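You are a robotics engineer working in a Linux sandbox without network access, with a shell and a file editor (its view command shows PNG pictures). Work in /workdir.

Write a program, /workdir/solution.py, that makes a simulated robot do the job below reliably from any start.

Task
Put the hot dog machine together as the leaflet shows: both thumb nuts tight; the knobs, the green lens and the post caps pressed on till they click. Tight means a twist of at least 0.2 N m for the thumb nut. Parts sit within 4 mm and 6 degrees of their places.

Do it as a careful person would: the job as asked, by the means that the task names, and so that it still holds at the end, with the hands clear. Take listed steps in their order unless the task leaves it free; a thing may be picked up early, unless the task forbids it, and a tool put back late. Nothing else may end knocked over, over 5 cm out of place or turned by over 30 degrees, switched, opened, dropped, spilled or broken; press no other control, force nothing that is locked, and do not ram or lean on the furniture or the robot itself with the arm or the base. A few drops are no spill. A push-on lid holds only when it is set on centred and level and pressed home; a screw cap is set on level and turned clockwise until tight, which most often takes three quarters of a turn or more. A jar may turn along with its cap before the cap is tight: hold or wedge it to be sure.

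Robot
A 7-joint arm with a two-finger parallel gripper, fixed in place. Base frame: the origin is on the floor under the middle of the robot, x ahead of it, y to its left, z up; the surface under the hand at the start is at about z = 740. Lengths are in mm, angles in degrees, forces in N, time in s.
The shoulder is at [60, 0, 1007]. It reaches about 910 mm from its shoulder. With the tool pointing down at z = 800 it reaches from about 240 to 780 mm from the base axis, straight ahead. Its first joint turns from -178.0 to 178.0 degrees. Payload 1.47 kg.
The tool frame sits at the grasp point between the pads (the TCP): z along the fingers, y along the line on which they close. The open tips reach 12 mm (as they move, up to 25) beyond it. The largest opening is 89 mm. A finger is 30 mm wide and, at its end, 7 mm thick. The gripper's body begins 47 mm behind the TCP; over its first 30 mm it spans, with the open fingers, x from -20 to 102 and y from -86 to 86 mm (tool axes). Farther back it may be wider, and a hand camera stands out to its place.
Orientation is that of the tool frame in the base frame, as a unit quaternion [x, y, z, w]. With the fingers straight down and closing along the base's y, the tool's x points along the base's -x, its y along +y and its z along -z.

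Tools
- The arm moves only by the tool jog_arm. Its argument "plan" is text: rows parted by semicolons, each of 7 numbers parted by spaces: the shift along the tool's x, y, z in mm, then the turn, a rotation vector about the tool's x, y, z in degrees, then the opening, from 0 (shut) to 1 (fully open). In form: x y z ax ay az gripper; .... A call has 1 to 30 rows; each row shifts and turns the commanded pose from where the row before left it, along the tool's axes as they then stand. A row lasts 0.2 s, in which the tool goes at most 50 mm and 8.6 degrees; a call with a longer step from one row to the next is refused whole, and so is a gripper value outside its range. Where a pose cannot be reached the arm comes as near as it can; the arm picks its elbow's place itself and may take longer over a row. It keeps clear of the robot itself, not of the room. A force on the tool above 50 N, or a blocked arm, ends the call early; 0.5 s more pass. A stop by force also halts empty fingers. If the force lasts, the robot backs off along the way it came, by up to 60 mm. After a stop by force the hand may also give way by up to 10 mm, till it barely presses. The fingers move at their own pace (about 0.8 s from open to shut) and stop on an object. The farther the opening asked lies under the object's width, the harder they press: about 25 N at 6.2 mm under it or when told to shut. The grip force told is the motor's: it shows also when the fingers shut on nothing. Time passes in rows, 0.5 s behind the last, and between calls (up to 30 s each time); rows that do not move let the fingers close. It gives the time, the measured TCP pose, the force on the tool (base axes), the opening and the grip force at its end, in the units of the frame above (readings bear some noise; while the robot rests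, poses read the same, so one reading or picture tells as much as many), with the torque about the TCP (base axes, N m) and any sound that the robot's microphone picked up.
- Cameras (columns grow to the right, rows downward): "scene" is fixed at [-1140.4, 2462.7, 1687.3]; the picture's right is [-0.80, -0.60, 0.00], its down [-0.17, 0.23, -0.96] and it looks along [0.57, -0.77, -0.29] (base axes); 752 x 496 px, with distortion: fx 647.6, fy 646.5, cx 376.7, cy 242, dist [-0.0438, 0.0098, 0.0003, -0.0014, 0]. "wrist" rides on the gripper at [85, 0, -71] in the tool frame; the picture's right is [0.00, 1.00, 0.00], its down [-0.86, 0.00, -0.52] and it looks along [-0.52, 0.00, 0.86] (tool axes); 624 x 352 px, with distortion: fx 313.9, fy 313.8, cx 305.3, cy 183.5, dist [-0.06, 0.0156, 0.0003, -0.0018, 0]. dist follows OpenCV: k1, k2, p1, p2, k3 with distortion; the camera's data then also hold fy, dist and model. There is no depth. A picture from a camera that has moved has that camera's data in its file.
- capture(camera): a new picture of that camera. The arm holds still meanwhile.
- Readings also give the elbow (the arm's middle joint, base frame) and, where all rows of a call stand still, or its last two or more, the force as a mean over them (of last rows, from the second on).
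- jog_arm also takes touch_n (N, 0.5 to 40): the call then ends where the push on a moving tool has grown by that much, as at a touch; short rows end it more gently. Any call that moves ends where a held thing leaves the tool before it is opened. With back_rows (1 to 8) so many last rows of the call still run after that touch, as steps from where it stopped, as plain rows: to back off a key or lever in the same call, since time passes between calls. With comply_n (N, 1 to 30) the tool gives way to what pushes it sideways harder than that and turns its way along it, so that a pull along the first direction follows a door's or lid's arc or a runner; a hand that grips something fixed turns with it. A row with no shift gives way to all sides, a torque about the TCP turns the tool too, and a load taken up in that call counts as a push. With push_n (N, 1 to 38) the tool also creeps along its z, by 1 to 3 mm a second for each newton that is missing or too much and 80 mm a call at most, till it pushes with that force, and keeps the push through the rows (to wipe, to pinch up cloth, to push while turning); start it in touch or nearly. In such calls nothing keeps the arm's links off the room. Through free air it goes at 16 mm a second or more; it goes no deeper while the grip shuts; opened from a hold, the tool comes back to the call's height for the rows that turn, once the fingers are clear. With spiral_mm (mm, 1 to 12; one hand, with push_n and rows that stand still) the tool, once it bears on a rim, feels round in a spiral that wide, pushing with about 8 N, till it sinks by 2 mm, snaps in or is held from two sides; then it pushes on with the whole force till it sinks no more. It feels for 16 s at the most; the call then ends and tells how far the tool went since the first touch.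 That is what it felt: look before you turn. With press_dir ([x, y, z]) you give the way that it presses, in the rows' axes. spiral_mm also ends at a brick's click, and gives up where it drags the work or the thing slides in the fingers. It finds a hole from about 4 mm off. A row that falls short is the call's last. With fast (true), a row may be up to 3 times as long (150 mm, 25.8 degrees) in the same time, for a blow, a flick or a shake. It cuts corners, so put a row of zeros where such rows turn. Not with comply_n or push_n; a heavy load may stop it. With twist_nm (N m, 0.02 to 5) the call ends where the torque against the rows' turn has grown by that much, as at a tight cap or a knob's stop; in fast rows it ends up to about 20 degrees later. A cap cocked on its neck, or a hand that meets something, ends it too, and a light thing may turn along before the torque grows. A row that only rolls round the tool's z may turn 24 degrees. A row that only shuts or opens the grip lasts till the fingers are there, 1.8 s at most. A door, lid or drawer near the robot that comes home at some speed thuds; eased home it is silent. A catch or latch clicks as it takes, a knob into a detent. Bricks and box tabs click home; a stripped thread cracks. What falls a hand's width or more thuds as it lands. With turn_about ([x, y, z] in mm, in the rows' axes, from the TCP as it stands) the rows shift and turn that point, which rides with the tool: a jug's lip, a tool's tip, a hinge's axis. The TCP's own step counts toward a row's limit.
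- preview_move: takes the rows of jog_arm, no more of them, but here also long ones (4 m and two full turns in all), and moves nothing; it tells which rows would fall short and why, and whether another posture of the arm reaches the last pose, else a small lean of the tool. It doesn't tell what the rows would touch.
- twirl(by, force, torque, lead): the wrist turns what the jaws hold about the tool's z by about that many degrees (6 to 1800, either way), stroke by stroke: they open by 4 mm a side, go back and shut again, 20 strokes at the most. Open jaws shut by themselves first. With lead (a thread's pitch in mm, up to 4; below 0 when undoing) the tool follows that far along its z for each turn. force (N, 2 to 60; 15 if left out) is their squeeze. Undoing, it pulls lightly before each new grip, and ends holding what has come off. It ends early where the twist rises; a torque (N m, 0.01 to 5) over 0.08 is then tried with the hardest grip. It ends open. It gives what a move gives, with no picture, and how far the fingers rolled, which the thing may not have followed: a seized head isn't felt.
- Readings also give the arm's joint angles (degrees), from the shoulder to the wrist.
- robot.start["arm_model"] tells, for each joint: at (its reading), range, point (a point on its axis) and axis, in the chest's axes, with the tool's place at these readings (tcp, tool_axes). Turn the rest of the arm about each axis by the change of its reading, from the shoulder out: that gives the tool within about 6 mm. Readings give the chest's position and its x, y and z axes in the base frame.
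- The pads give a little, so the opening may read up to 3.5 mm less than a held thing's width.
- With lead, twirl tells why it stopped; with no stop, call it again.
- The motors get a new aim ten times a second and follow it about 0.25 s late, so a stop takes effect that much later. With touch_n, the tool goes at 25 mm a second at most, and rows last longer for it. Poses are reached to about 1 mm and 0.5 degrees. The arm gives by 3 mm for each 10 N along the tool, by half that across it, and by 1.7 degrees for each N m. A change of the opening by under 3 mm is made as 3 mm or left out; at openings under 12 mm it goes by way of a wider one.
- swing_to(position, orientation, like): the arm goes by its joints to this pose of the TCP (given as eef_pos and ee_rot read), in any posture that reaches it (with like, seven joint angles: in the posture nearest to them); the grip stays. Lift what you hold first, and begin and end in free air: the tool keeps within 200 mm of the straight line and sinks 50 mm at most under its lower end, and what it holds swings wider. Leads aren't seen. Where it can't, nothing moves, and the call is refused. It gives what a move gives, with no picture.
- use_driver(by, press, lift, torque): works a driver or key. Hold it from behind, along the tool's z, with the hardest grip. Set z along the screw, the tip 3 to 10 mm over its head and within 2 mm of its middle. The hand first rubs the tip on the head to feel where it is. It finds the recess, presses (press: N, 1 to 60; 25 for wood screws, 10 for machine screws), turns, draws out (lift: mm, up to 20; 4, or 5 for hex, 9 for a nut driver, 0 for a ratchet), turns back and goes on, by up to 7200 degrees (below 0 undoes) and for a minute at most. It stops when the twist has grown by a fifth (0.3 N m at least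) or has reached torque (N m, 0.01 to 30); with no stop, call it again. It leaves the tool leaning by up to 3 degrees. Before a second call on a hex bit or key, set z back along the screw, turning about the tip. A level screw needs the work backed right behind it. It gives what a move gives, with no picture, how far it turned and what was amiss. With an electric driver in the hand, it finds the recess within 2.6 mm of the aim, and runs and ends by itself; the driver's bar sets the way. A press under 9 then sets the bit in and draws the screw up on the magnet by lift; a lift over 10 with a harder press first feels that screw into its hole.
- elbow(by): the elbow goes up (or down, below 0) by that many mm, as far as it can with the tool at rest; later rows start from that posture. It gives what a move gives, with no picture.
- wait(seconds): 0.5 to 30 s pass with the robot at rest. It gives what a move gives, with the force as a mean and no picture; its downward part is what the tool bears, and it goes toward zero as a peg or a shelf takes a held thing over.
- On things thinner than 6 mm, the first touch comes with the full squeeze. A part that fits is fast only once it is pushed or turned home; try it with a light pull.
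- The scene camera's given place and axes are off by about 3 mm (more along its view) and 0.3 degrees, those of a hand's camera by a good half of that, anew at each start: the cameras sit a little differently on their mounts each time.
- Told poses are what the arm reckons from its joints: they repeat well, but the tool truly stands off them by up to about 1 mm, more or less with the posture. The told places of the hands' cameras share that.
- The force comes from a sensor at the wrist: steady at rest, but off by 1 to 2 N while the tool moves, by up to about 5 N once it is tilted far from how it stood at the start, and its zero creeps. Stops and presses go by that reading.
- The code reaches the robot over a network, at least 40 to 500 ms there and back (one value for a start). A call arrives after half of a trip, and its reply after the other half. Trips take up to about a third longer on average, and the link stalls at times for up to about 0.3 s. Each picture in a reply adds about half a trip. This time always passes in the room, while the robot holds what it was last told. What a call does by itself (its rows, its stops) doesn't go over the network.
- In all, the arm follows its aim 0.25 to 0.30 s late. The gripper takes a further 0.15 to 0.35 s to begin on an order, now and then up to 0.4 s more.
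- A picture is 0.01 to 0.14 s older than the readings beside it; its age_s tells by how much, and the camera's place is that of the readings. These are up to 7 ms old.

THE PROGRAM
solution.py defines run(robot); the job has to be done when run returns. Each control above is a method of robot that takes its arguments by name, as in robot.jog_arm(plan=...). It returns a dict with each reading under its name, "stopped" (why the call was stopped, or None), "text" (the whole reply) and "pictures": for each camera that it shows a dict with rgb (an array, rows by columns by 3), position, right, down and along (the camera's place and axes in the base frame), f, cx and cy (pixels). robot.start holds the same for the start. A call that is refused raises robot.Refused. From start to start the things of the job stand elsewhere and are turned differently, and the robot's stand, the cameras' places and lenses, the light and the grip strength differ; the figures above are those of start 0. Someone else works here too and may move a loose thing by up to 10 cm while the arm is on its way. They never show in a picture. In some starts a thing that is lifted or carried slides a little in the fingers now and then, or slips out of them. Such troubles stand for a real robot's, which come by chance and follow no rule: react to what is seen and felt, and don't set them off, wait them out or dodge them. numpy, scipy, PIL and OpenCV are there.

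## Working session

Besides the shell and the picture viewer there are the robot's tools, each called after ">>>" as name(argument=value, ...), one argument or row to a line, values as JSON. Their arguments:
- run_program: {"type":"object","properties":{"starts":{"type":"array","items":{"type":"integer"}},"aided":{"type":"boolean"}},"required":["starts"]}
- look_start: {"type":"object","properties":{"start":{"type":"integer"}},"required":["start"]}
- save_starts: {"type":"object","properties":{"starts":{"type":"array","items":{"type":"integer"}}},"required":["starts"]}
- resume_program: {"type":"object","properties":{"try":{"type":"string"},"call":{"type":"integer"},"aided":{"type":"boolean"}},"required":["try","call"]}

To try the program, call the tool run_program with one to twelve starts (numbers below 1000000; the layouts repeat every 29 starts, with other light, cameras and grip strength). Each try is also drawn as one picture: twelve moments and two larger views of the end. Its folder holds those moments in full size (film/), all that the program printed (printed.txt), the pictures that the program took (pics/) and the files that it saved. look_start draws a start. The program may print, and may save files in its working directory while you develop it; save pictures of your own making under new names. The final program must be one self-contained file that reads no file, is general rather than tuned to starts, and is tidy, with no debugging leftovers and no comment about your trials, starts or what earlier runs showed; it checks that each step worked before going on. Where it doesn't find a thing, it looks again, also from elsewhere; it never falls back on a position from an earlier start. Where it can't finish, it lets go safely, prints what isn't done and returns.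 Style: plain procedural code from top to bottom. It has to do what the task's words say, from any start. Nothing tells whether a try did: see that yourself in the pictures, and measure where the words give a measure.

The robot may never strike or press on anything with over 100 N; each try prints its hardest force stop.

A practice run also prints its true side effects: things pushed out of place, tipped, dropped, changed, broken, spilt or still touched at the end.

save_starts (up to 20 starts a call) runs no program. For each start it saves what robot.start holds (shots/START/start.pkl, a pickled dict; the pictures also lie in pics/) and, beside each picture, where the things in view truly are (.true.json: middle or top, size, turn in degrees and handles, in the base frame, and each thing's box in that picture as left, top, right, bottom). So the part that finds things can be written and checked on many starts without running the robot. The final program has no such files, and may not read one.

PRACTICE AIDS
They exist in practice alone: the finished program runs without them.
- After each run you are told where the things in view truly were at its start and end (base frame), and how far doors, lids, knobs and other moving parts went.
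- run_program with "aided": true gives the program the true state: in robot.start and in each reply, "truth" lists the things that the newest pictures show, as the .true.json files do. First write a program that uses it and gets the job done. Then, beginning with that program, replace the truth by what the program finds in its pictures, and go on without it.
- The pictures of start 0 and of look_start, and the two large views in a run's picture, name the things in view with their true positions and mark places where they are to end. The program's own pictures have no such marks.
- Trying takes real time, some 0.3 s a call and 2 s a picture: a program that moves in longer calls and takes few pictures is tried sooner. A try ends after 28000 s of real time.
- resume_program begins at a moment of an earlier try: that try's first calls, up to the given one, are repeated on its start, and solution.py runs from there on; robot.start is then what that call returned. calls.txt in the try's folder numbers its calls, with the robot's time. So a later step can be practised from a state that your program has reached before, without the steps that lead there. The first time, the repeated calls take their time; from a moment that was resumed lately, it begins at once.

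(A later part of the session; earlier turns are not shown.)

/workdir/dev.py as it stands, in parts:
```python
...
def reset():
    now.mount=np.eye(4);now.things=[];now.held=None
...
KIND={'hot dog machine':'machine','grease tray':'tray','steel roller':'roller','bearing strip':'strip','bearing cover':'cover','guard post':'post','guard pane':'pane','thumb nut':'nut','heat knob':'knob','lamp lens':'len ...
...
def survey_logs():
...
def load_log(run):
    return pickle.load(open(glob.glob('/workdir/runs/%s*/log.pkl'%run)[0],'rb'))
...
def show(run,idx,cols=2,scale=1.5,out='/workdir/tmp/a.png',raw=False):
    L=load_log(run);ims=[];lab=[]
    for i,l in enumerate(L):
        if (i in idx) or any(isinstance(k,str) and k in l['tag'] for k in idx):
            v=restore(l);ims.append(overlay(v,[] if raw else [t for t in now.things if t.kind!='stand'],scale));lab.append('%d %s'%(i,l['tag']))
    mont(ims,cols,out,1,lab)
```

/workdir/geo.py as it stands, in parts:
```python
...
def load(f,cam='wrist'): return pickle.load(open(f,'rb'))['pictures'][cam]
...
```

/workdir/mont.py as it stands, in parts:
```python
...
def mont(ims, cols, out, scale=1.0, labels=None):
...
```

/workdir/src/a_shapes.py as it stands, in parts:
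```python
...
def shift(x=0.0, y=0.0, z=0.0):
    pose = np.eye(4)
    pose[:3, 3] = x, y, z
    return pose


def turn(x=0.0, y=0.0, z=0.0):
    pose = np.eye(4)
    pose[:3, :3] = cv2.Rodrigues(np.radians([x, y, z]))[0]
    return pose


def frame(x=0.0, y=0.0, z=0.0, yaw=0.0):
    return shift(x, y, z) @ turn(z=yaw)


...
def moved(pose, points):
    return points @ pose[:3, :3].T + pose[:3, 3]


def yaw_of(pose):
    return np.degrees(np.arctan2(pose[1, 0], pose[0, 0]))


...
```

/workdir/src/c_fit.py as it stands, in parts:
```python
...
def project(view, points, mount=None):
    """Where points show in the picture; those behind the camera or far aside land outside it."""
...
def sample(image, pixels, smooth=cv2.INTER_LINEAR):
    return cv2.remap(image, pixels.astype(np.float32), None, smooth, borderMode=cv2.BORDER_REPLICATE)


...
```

```bash
cd /workdir && cat t10.py mont.py && cat > t11.py <<'EOF'
from dev import *
for name,vs,th in survey_logs():
    print(name,[v.tag for v in vs],len(th))
    if name=='010_start38':
        mont([v.rgb for v in vs],3,'/workdir/tmp/a.png',1,[str(v.tag) for v in vs])
EOF
python3 t11.py
```

```text
from dev import *
ang=np.linspace(0,2*np.pi,8,endpoint=False)
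ring=lambda r,z:np.c_[r*np.cos(ang),r*np.sin(ang),0*ang+z]
line=lambda a,b,y,z,n=9:np.c_[np.linspace(a,b,n),np.full(n,y),np.full(n,z)]
PT={'mach_top':('machine',np.vstack([line(-100,100,-118,54),[[s*156,y,85] for s in(-1,1) for y in(-70,-40,40,70)]])),'well':('machine',np.vstack([line(-80,80,y,50) for y in(-40,0,40)])),
'tray':('tray',np.vstack([line(-90,90,y,2) for y in(-50,50)])),'handle':('tray',line(-30,30,0,26)),'strip':('strip',np.array([[x,0,28] for x in(-54,-18,18,54)])),
'roller':('roller',line(-100,100,0,6)),'ring':('roller',np.array([[s*126.5,y,5] for s in(-1,1) for y in(-4,0,4)])),'cover':('cover',line(-80,80,15,23)),'nut':('nut',ring(8.5,14)),'lens':('lens',ring(3,14)),'knobdisc':('knob',ring(5,20)),'knobrim':('knob',ring(14.5,18)),'cap':('cap',ring(7,16)),'post':('post',ring(4,150)[2:7]),'holder':('holder',np.vstack([line(-160,160,y,8) for y in(-12,12)])),'pane':('pane',line(-120,120,0,90))}
out={k:[] for k in list(PT)+['table']}
for name,vs,th in survey_logs():
    reset();m=[t for t in th if t.kind=='machine'][0];now.things=th
    m.pose,q=fit([v for v in vs if v.tag=='cal'],m,[5,5,0,0,0,3],(7,5,3,2),mount_spread=[2,2,2,.2,.2,.2])
    a=(yaw_of(m.pose)+180)%180-90;G=moved(frame(*m.pose[:2,3],740,a),np.array([[x,y,0] for x in range(-60,380,20) for y in range(-500,500,20)],float))
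    T=[]
    for v in vs:
        s=in_sight(v,G)
        if s.sum()>20: T.append(sample(v.image,project(v,G[s])[None])[0])
    ref=np.median(np.vstack(T),0)
    f=lambda c:np.c_[np.log((c+4).mean(1)/(ref+4).mean()),np.log((c[:,0]+4)/(c[:,1]+4)*(ref[1]+4)/(ref[0]+4)),np.log((c[:,2]+4)/(c[:,1]+4)*(ref[1]+4)/(ref[2]+4))]
    out['table'].append(f(np.vstack(T))[::10])
    for k,(kind,P) in PT.items():
        for t in th:
            if t.kind==kind:
                for v in vs:
                    p=t.pose
                    if not in_sight(v,moved(p,P),t).any(): continue
                    if kind not in('machine','holder'): p,q=fit([v],t,[2,2,0,0,0,1],(3,2))
                    s=in_sight(v,moved(p,P),t)
                    if s.any(): out[k].append(f(sample(v.image,project(v,moved(p,P)[s])[None])[0]))
for k,v in out.items():
    v=np.vstack(v);print('%-9s'%k,len(v),*[np.percentile(v[:,i],[1,10,50,90,99]) for i in range(3)])
pickle.dump(out,open('tmp/col.pkl','wb'))
import sys, pickle, numpy as np, cv2
from PIL import Image
def mont(ims, cols, out, scale=1.0, labels=None):
    ims=[cv2.resize(i,None,fx=scale,fy=scale,interpolation=cv2.INTER_AREA if scale<1 else cv2.INTER_CUBIC) if scale!=1 else i.copy() for i in ims]
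    h=max(i.shape[0] for i in ims); w=max(i.shape[1] for i in ims)
    rows=(len(ims)+cols-1)//cols
    M=np.zeros((rows*h,cols*w,3),np.uint8)
    for k,i in enumerate(ims):
        i=np.ascontiguousarray(i)
        if labels: cv2.putText(i,str(labels[k]),(4,16),0,0.55,(255,255,0),2)
        M[k//cols*h:k//cols*h+i.shape[0],k%cols*w:k%cols*w+i.shape[1]]=i
    Image.fromarray(M).save(out)
009_start29 ['find', 'find', 'near', 'near', 'near', 'near', 'near', 'far', 'far', 'far', 'far', 'far', 'cal', 'cal', 'cal'] 19
009_start30 ['find', 'find', 'near', 'near', 'near', 'near', 'near', 'far', 'far', 'far', 'far', 'far', 'cal', 'cal', 'cal'] 21
009_start45 ['find', 'find', 'near', 'near', 'near', 'near', 'near', 'far', 'far', 'far', 'far', 'far', 'cal', 'cal', 'cal'] 16
010_start31 ['near', 'near', 'near', 'far', 'far', 'far', 'far', 'far', 'cal', 'cal', 'cal'] 16
010_start34 ['near', 'near', 'near', 'far', 'far', 'far', 'far', 'far', 'cal', 'cal', 'cal'] 17
010_start38 ['near', 'near', 'near', 'far', 'far', 'far', 'far', 'far', 'cal', 'cal', 'cal'] 19
010_start40 ['near', 'near', 'near', 'far', 'far', 'far', 'far', 'far', 'cal', 'cal', 'cal'] 18
010_start43 ['near', 'near', 'near', 'far', 'far', 'far', 'far', 'far', 'cal', 'cal', 'cal'] 21
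010_start48 ['near', 'near', 'near', 'far', 'far', 'far', 'far', 'far', 'cal', 'cal', 'cal'] 20
010_start49 ['near', 'near', 'near', 'far', 'far', 'far', 'far', 'far', 'cal', 'cal', 'cal'] 16
010_start51 ['near', 'near', 'near', 'far', 'far', 'far', 'far', 'far', 'cal', 'cal', 'cal'] 18
010_start52 ['near', 'near', 'near', 'far', 'far', 'far', 'far', 'far', 'cal', 'cal', 'cal'] 16
010_start53 ['near', 'near', 'near', 'far', 'far', 'far', 'far', 'far', 'cal', 'cal', 'cal'] 16
010_start54 ['near', 'near', 'near', 'far', 'far', 'far', 'far', 'far', 'cal', 'cal', 'cal'] 20
010_start57 ['near', 'near', 'near', 'far', 'far', 'far', 'far', 'far', 'cal', 'cal', 'cal'] 21
```

View /workdir/tmp/a.png

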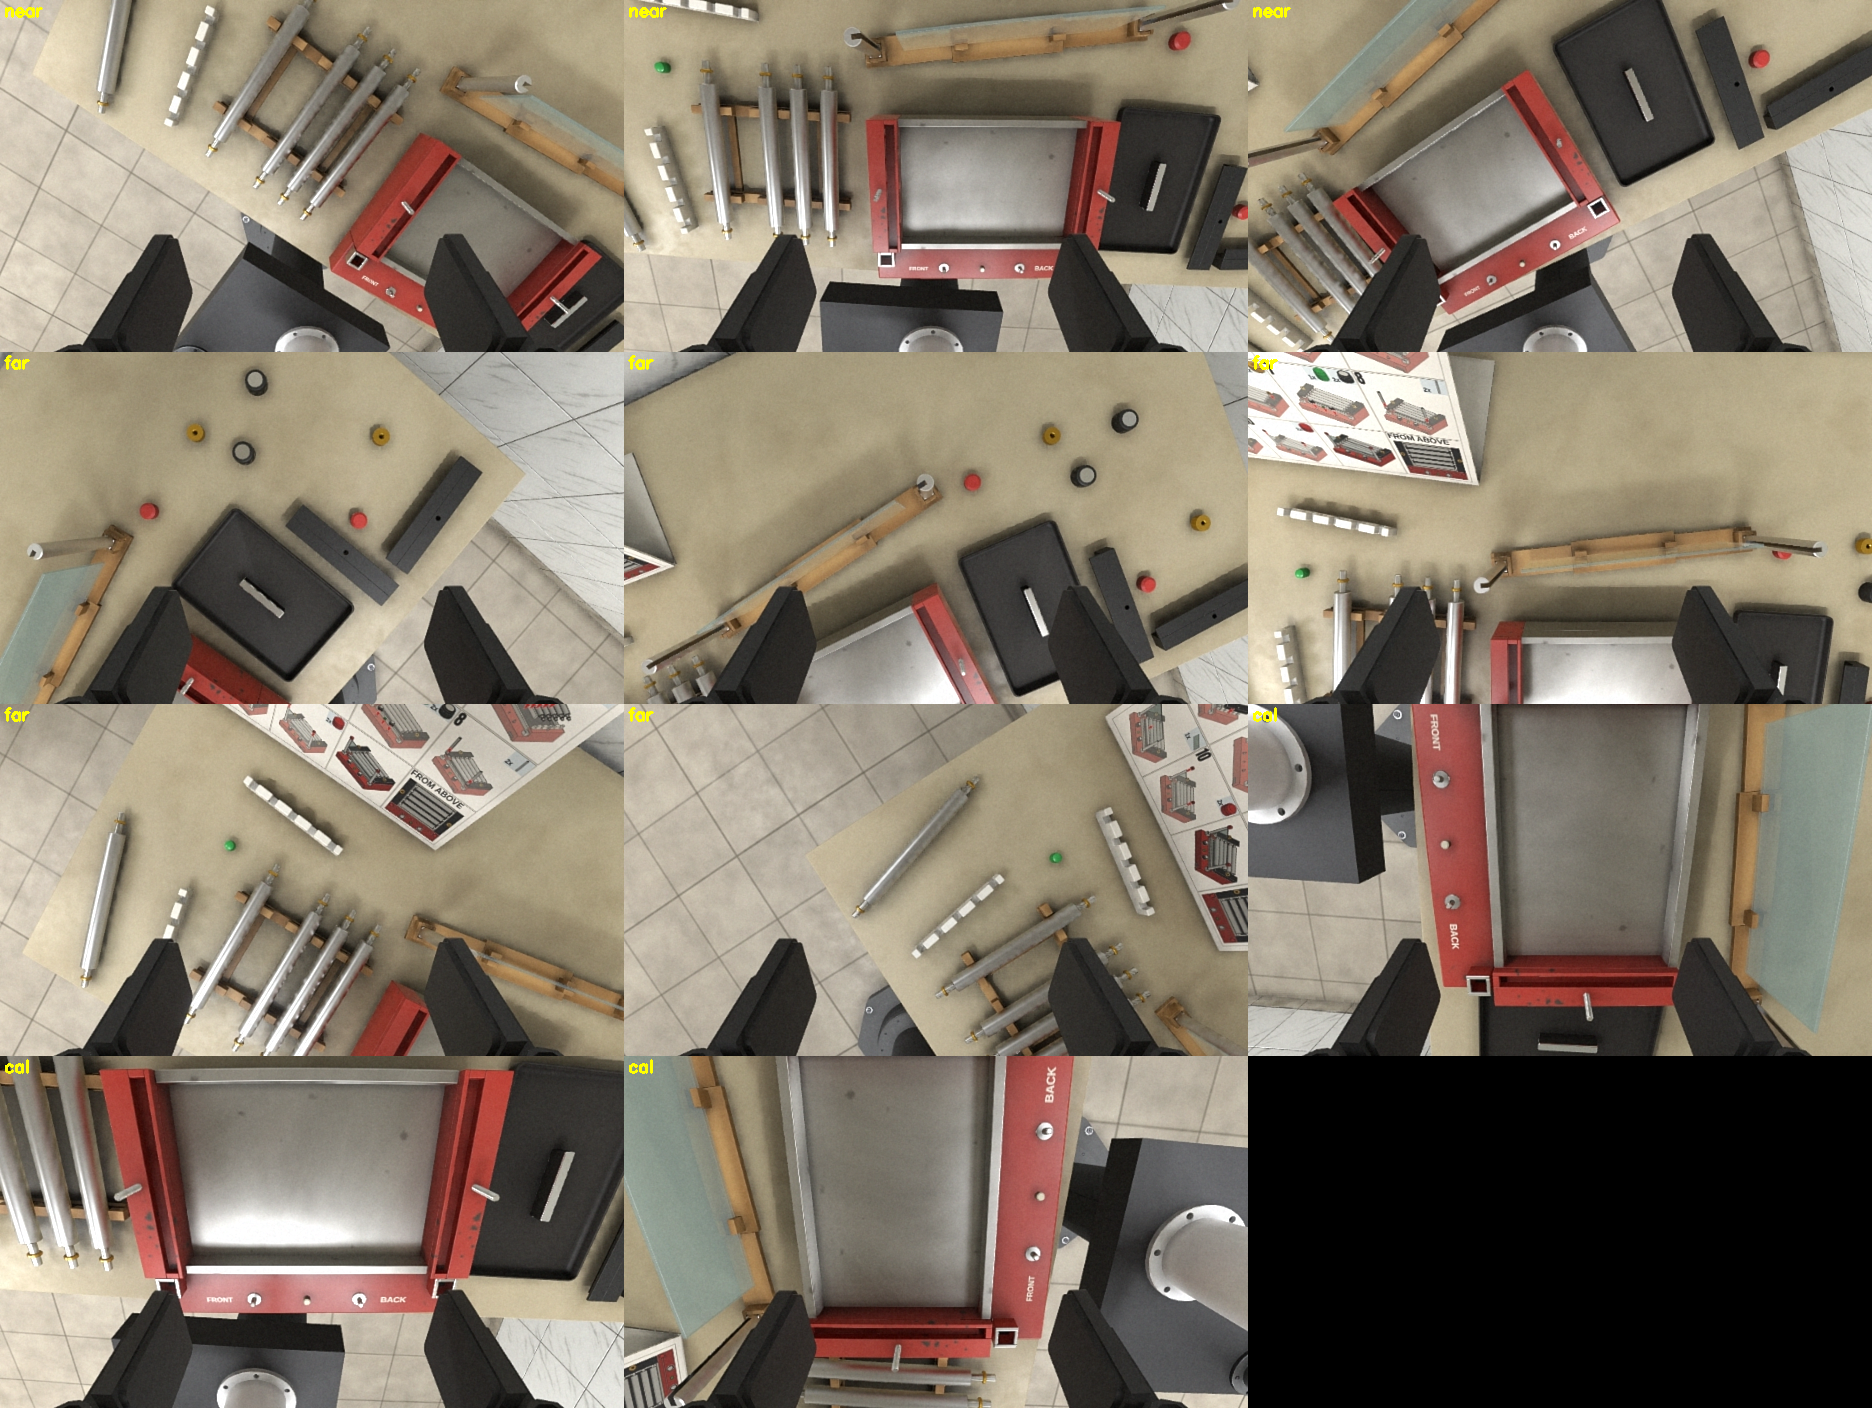

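```bash
cd /workdir && cat > t12.py <<'EOF'
from dev import *
names=set()
for s in range(29):
    T=[]
    for f in glob.glob('shots/%d/pics/*.true.json'%s):
        d=json.load(open(f));d=d['things'] if isinstance(d,dict) and 'things' in d else d
        for t in d:
            if not any(t['name']==u['name'] and np.allclose(t['centre'],u['centre'],atol=3) for u in T): T.append(t)
    names|={t['name'] for t in T}
    h=[t for t in T if t['name']=='guard rest']
    print(s,[(t['name'][:8],np.round(t['centre']).astype(int).tolist(),t['size'],t['yaw']) for t in T if t['name'] not in KIND],'| holder',[t['yaw'] for t in h],'posts',[t['yaw'] for t in T if t['name']=='guard post'],'pane',[t['yaw'] for t in T if t['name']=='guard pane'])
print(names)
EOF
python3 t12.py
```

```text
0 [] | holder [] posts [96.0, -84.0] pane [-84.0]
1 [] | holder [] posts [91.0, -89.0] pane [-89.0]
2 [] | holder [] posts [98.0, -82.0] pane [-82.0]
3 [] | holder [] posts [93.0, -87.0] pane [-87.0]
4 [] | holder [] posts [88.0, -92.0] pane [-92.0]
5 [] | holder [] posts [45.0, -135.0] pane [-135.0]
6 [] | holder [] posts [91.0, -89.0] pane [-89.0]
7 [] | holder [] posts [89.0, -91.0] pane [-91.0]
8 [] | holder [] posts [89.0, -91.0] pane [-91.0]
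9 [] | holder [] posts [100.0, -80.0] pane [-80.0]
10 [] | holder [] posts [86.0, -94.0] pane [-94.0]
11 [] | holder [] posts [92.0, -88.0] pane [-88.0]
12 [] | holder [] posts [93.0, -87.0] pane [-87.0]
13 [] | holder [] posts [90.0, -90.0] pane [-90.0]
14 [] | holder [] posts [90.0, -90.0] pane [-90.0]
15 [] | holder [] posts [92.0, -88.0] pane [-88.0]
16 [] | holder [] posts [134.0, -46.0] pane [-46.0]
17 [] | holder [] posts [90.0, -90.0] pane [-90.0]
18 [] | holder [] posts [92.0, -88.0] pane [-88.0]
19 [] | holder [] posts [88.0, -92.0] pane [-92.0]
20 [] | holder [] posts [89.0, -91.0] pane [-91.0]
21 [] | holder [] posts [89.0, -91.0] pane [-91.0]
22 [] | holder [] posts [90.0, -90.0] pane [-90.0]
23 [] | holder [] posts [85.0, -95.0] pane [-95.0]
24 [] | holder [] posts [86.0, -94.0] pane [-94.0]
25 [] | holder [] posts [91.0, -89.0] pane [-89.0]
26 [] | holder [] posts [90.0, -90.0] pane [-90.0]
27 [] | holder [] posts [86.0, -94.0] pane [-94.0]
28 [] | holder [] posts [94.0, -86.0] pane [-86.0]
{'post cap', 'thumb nut', 'hot dog machine', 'bearing strip', 'bearing cover', 'steel roller', 'grease tray', 'guard post', 'guard pane', 'heat knob', 'lamp lens'}
```

```bash
cd /workdir && cat > t13.py <<'EOF'
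from dev import *
ims=[]
for name,vs,th in survey_logs():
    if name not in('010_start38','010_start43','010_start54','009_start45'): continue
    reset();m=[t for t in th if t.kind=='machine'][0];now.things=th
    m.pose,q=fit([v for v in vs if v.tag=='cal'],m,[5,5,0,0,0,3],(7,5,3,2),mount_spread=[2,2,2,.2,.2,.2])
    a=(yaw_of(m.pose)+180)%180-90
    gx,gy=np.meshgrid(np.arange(1100,150,-2.),np.arange(700,-700,-2.),indexing='ij')
    G=moved(frame(60,0,740,a)@shift(x=-60),np.stack([gx,gy,0*gx],-1))
    S=[]
    for v in vs:
        px=project(v,G);im=sample(v.image,px);ok=(px>2).all(-1)&(px<[621,349]).all(-1)&~((px[...,1]>225)&((np.abs(px[...,0]-150)<75)|(np.abs(px[...,0]-470)<75)))
        im[~ok]=np.nan;S.append(im)
    ims.append(np.nan_to_num(np.nanmedian(S,0)).astype(np.uint8))
mont(ims,2,'tmp/a.png',1.3)
EOF
python3 t13.py 2>/dev/null
```

```text
(no output)
```

View /workdir/tmp/a.png

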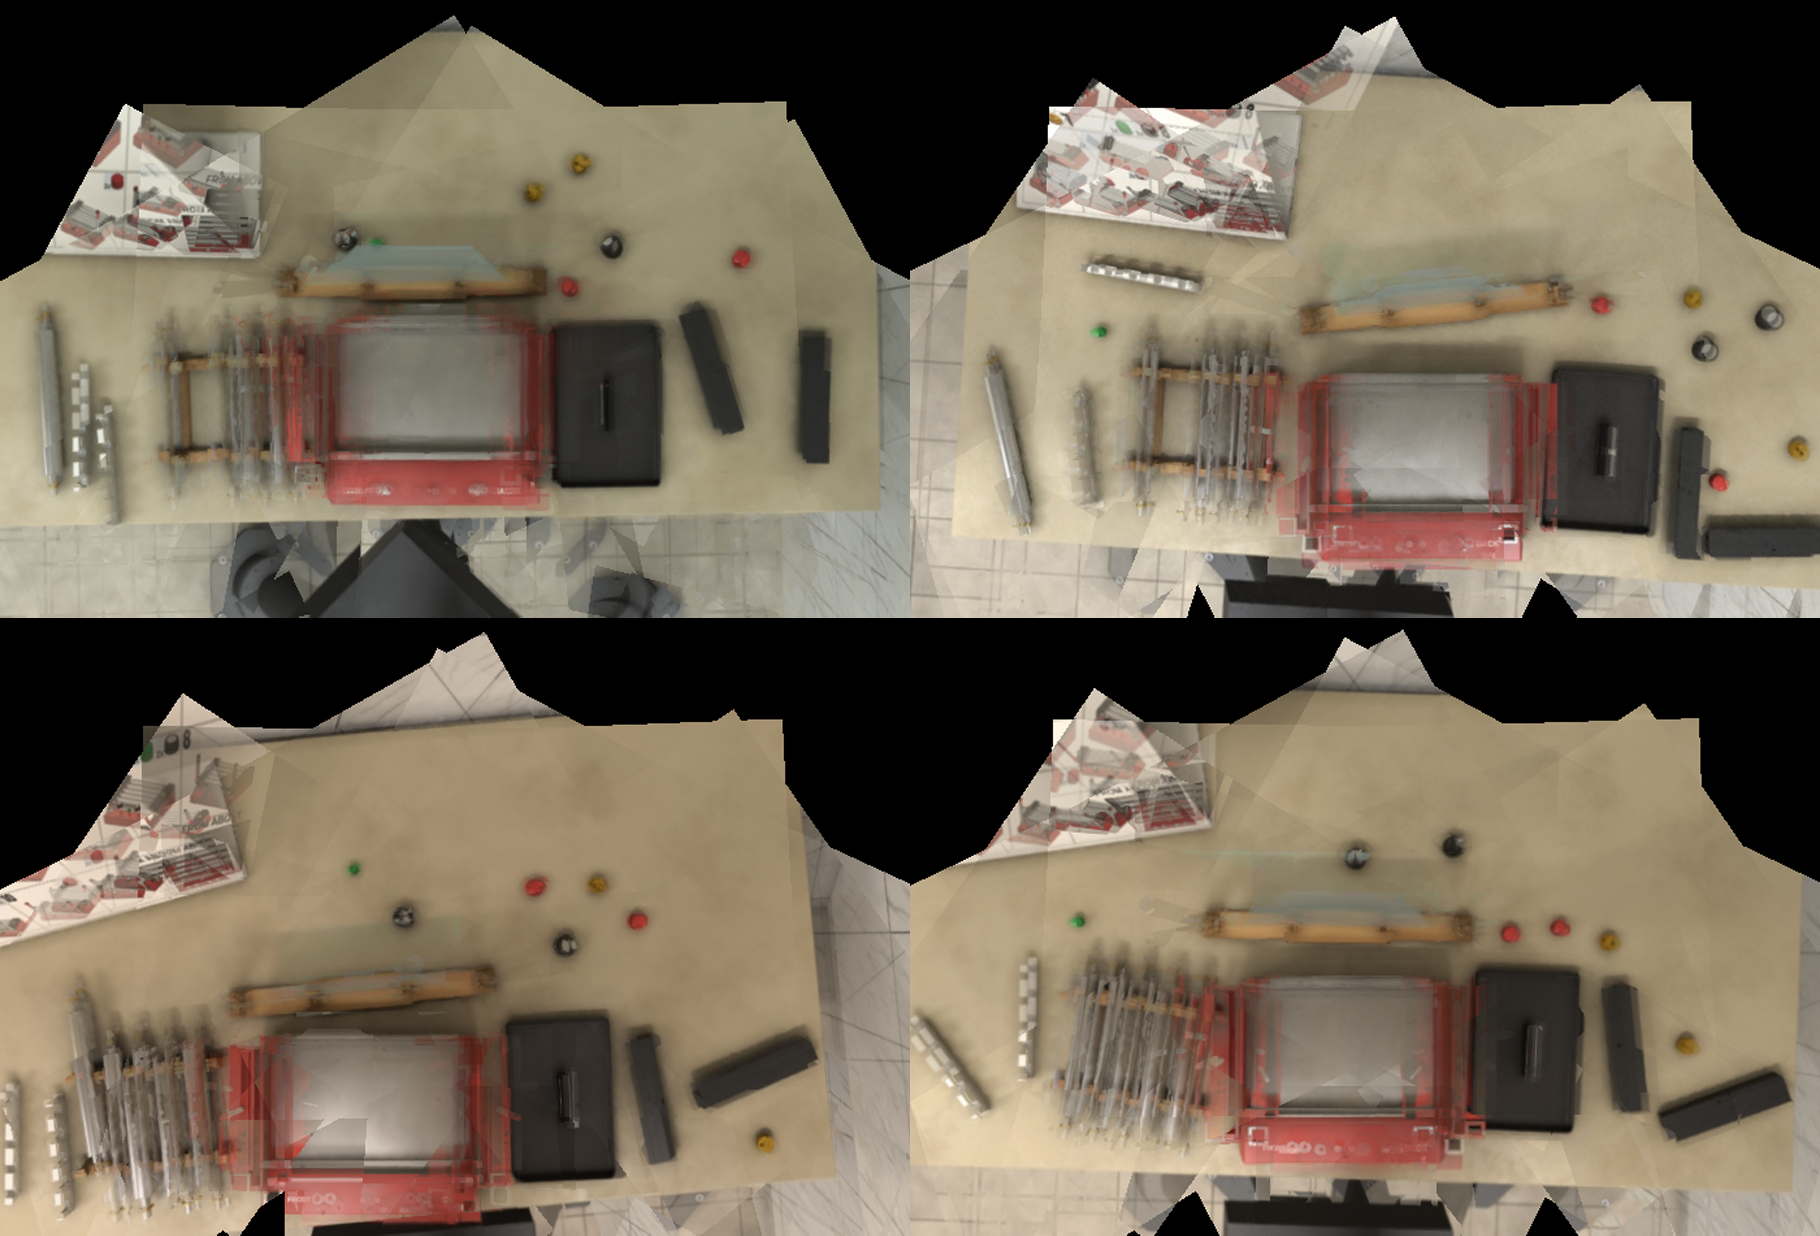

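```bash
cd /workdir && cat > t14.py <<'EOF'
from dev import *
L=load_log('012_start1')
print([(i,l['tag']) for i,l in enumerate(L)])
show('012_start1',['hover roller','hover cover','hover post','hover pane'],3,1,raw=True)
EOF
python3 t14.py
```

```text
[(0, 'far'), (1, 'far'), (2, 'far'), (3, 'far'), (4, 'far'), (5, 'cal'), (6, 'cal'), (7, 'cal'), (8, 'low'), (9, 'low'), (10, 'low'), (11, 'low'), (12, 'low'), (13, 'hover tray'), (14, 'grip tray'), (15, 'over tray'), (16, 'done tray'), (17, 'place strip'), (18, 'hover strip'), (19, 'grip strip'), (20, 'over strip'), (21, 'stuck strip'), (22, 'done strip'), (23, 'place strip'), (24, 'hover strip'), (25, 'grip strip'), (26, 'over strip'), (27, 'done strip'), (28, 'place roller'), (29, 'hover roller'), (30, 'grip roller'), (31, 'over roller'), (32, 'done roller'), (33, 'place roller'), (34, 'hover roller'), (35, 'grip roller'), (36, 'over roller'), (37, 'done roller'), (38, 'place roller'), (39, 'hover roller'), (40, 'grip roller'), (41, 'over roller'), (42, 'done roller'), (43, 'place roller'), (44, 'hover roller'), (45, 'grip roller'), (46, 'over roller'), (47, 'done roller'), (48, 'place roller'), (49, 'hover roller'), (50, 'grip roller'), (51, 'over roller'), (52, 'done roller'), (53, 'place cover'), (54, 'hover cover'), (55, 'grip cover'), (56, 'over cover'), (57, 'done cover'), (58, 'place cover'), (59, 'hover cover'), (60, 'grip cover'), (61, 'over cover'), (62, 'stuck cover'), (63, 'done cover'), (64, 'place nut'), (65, 'hover nut'), (66, 'grip nut'), (67, 'over nut'), (68, 'set nut'), (69, 'done nut'), (70, 'place knob'), (71, 'hover knob'), (72, 'grip knob'), (73, 'over knob'), (74, 'done knob'), (75, 'place post'), (76, 'hover post'), (77, 'grip post'), (78, 'over post'), (79, 'done post'), (80, 'place post'), (81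, 'hover post'), (82, 'grip post'), (83, 'over post'), (84, 'stuck post'), (85, 'done post'), (86, 'hover pane'), (87, 'grip pane'), (88, 'over pane'), (89, 'stuck pane'), (90, 'done pane')]
```

View /workdir/tmp/a.png

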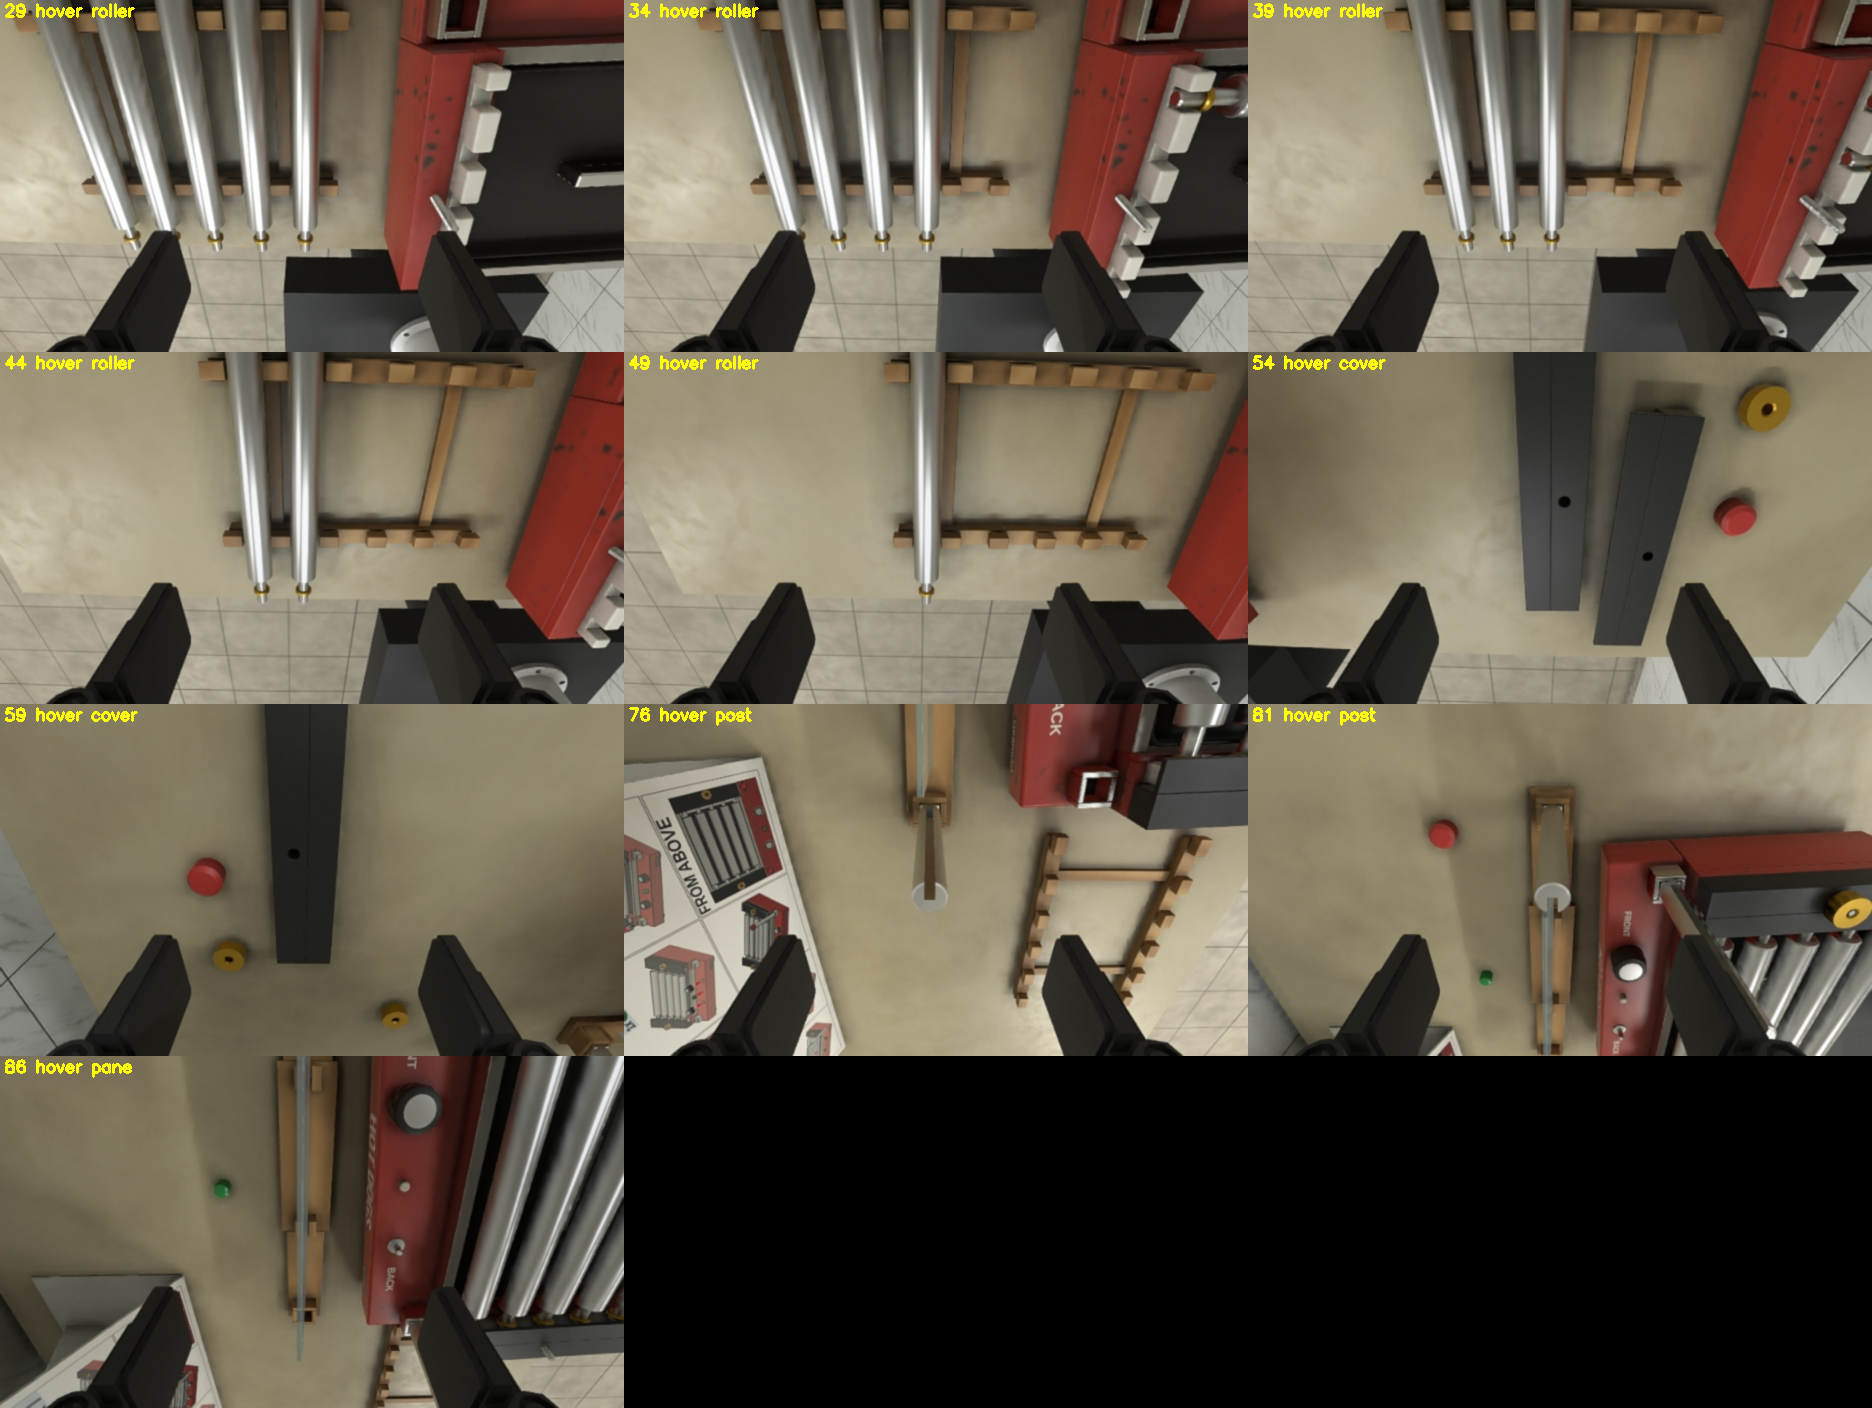

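```bash
cd /workdir && cat > t15.py <<'EOF'
from dev import *
for name,vs,th in survey_logs():
    if name!='010_start38': continue
    reset();m=[t for t in th if t.kind=='machine'][0];now.things=th
    m.pose,q=fit([v for v in vs if v.tag=='cal'],m,[5,5,0,0,0,3],(7,5,3,2),mount_spread=[2,2,2,.2,.2,.2])
    a=(yaw_of(m.pose)+180)%180-90
    W=frame(60,0,740,a)@shift(x=-60)
    P=lambda c,r:moved(W,np.array([1100-r/1.3*2,700-(c-910)/1.3*2,0.]))
    A,B=P(1020,205),P(1288,238);yaw=np.degrees(np.arctan2(*(B-A)[1::-1]))
    F=frame(*B,yaw);print(B,yaw)
    u,w=np.meshgrid(np.arange(-460,30,1.),np.arange(320,-20,-1.));ims=[]
    for lean in range(10,60,5):
        G=moved(F@turn(x=-lean),np.stack([u,0*u,w],-1));S=[]
        for v in vs[5:8]:
            px=project(v,G);im=sample(v.image,px);im[~((px>2).all(-1)&(px<[621,349]).all(-1))]=np.nan;S.append(im)
        print(lean,np.nanmean(np.abs(S[0]-S[1])),np.nanmean(np.abs(S[2]-S[1])));ims.append(np.nan_to_num(np.nanmean(S,0)).astype(np.uint8))
    mont(ims,4,'tmp/a.png',.9,list(range(10,60,5)))
EOF
python3 t15.py 2>/dev/null
```

```text
[725.23 159.9  740.  ] -93.47493554867823
10 54.315487 43.276096
15 48.55206 39.906937
20 39.73375 37.201584
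25 31.701368 37.556408
30 37.100246 40.584522
35 44.46918 43.115932
40 48.893127 44.89808
45 51.29573 46.286312
50 52.573494 47.26595
55 53.356804 48.310055
```

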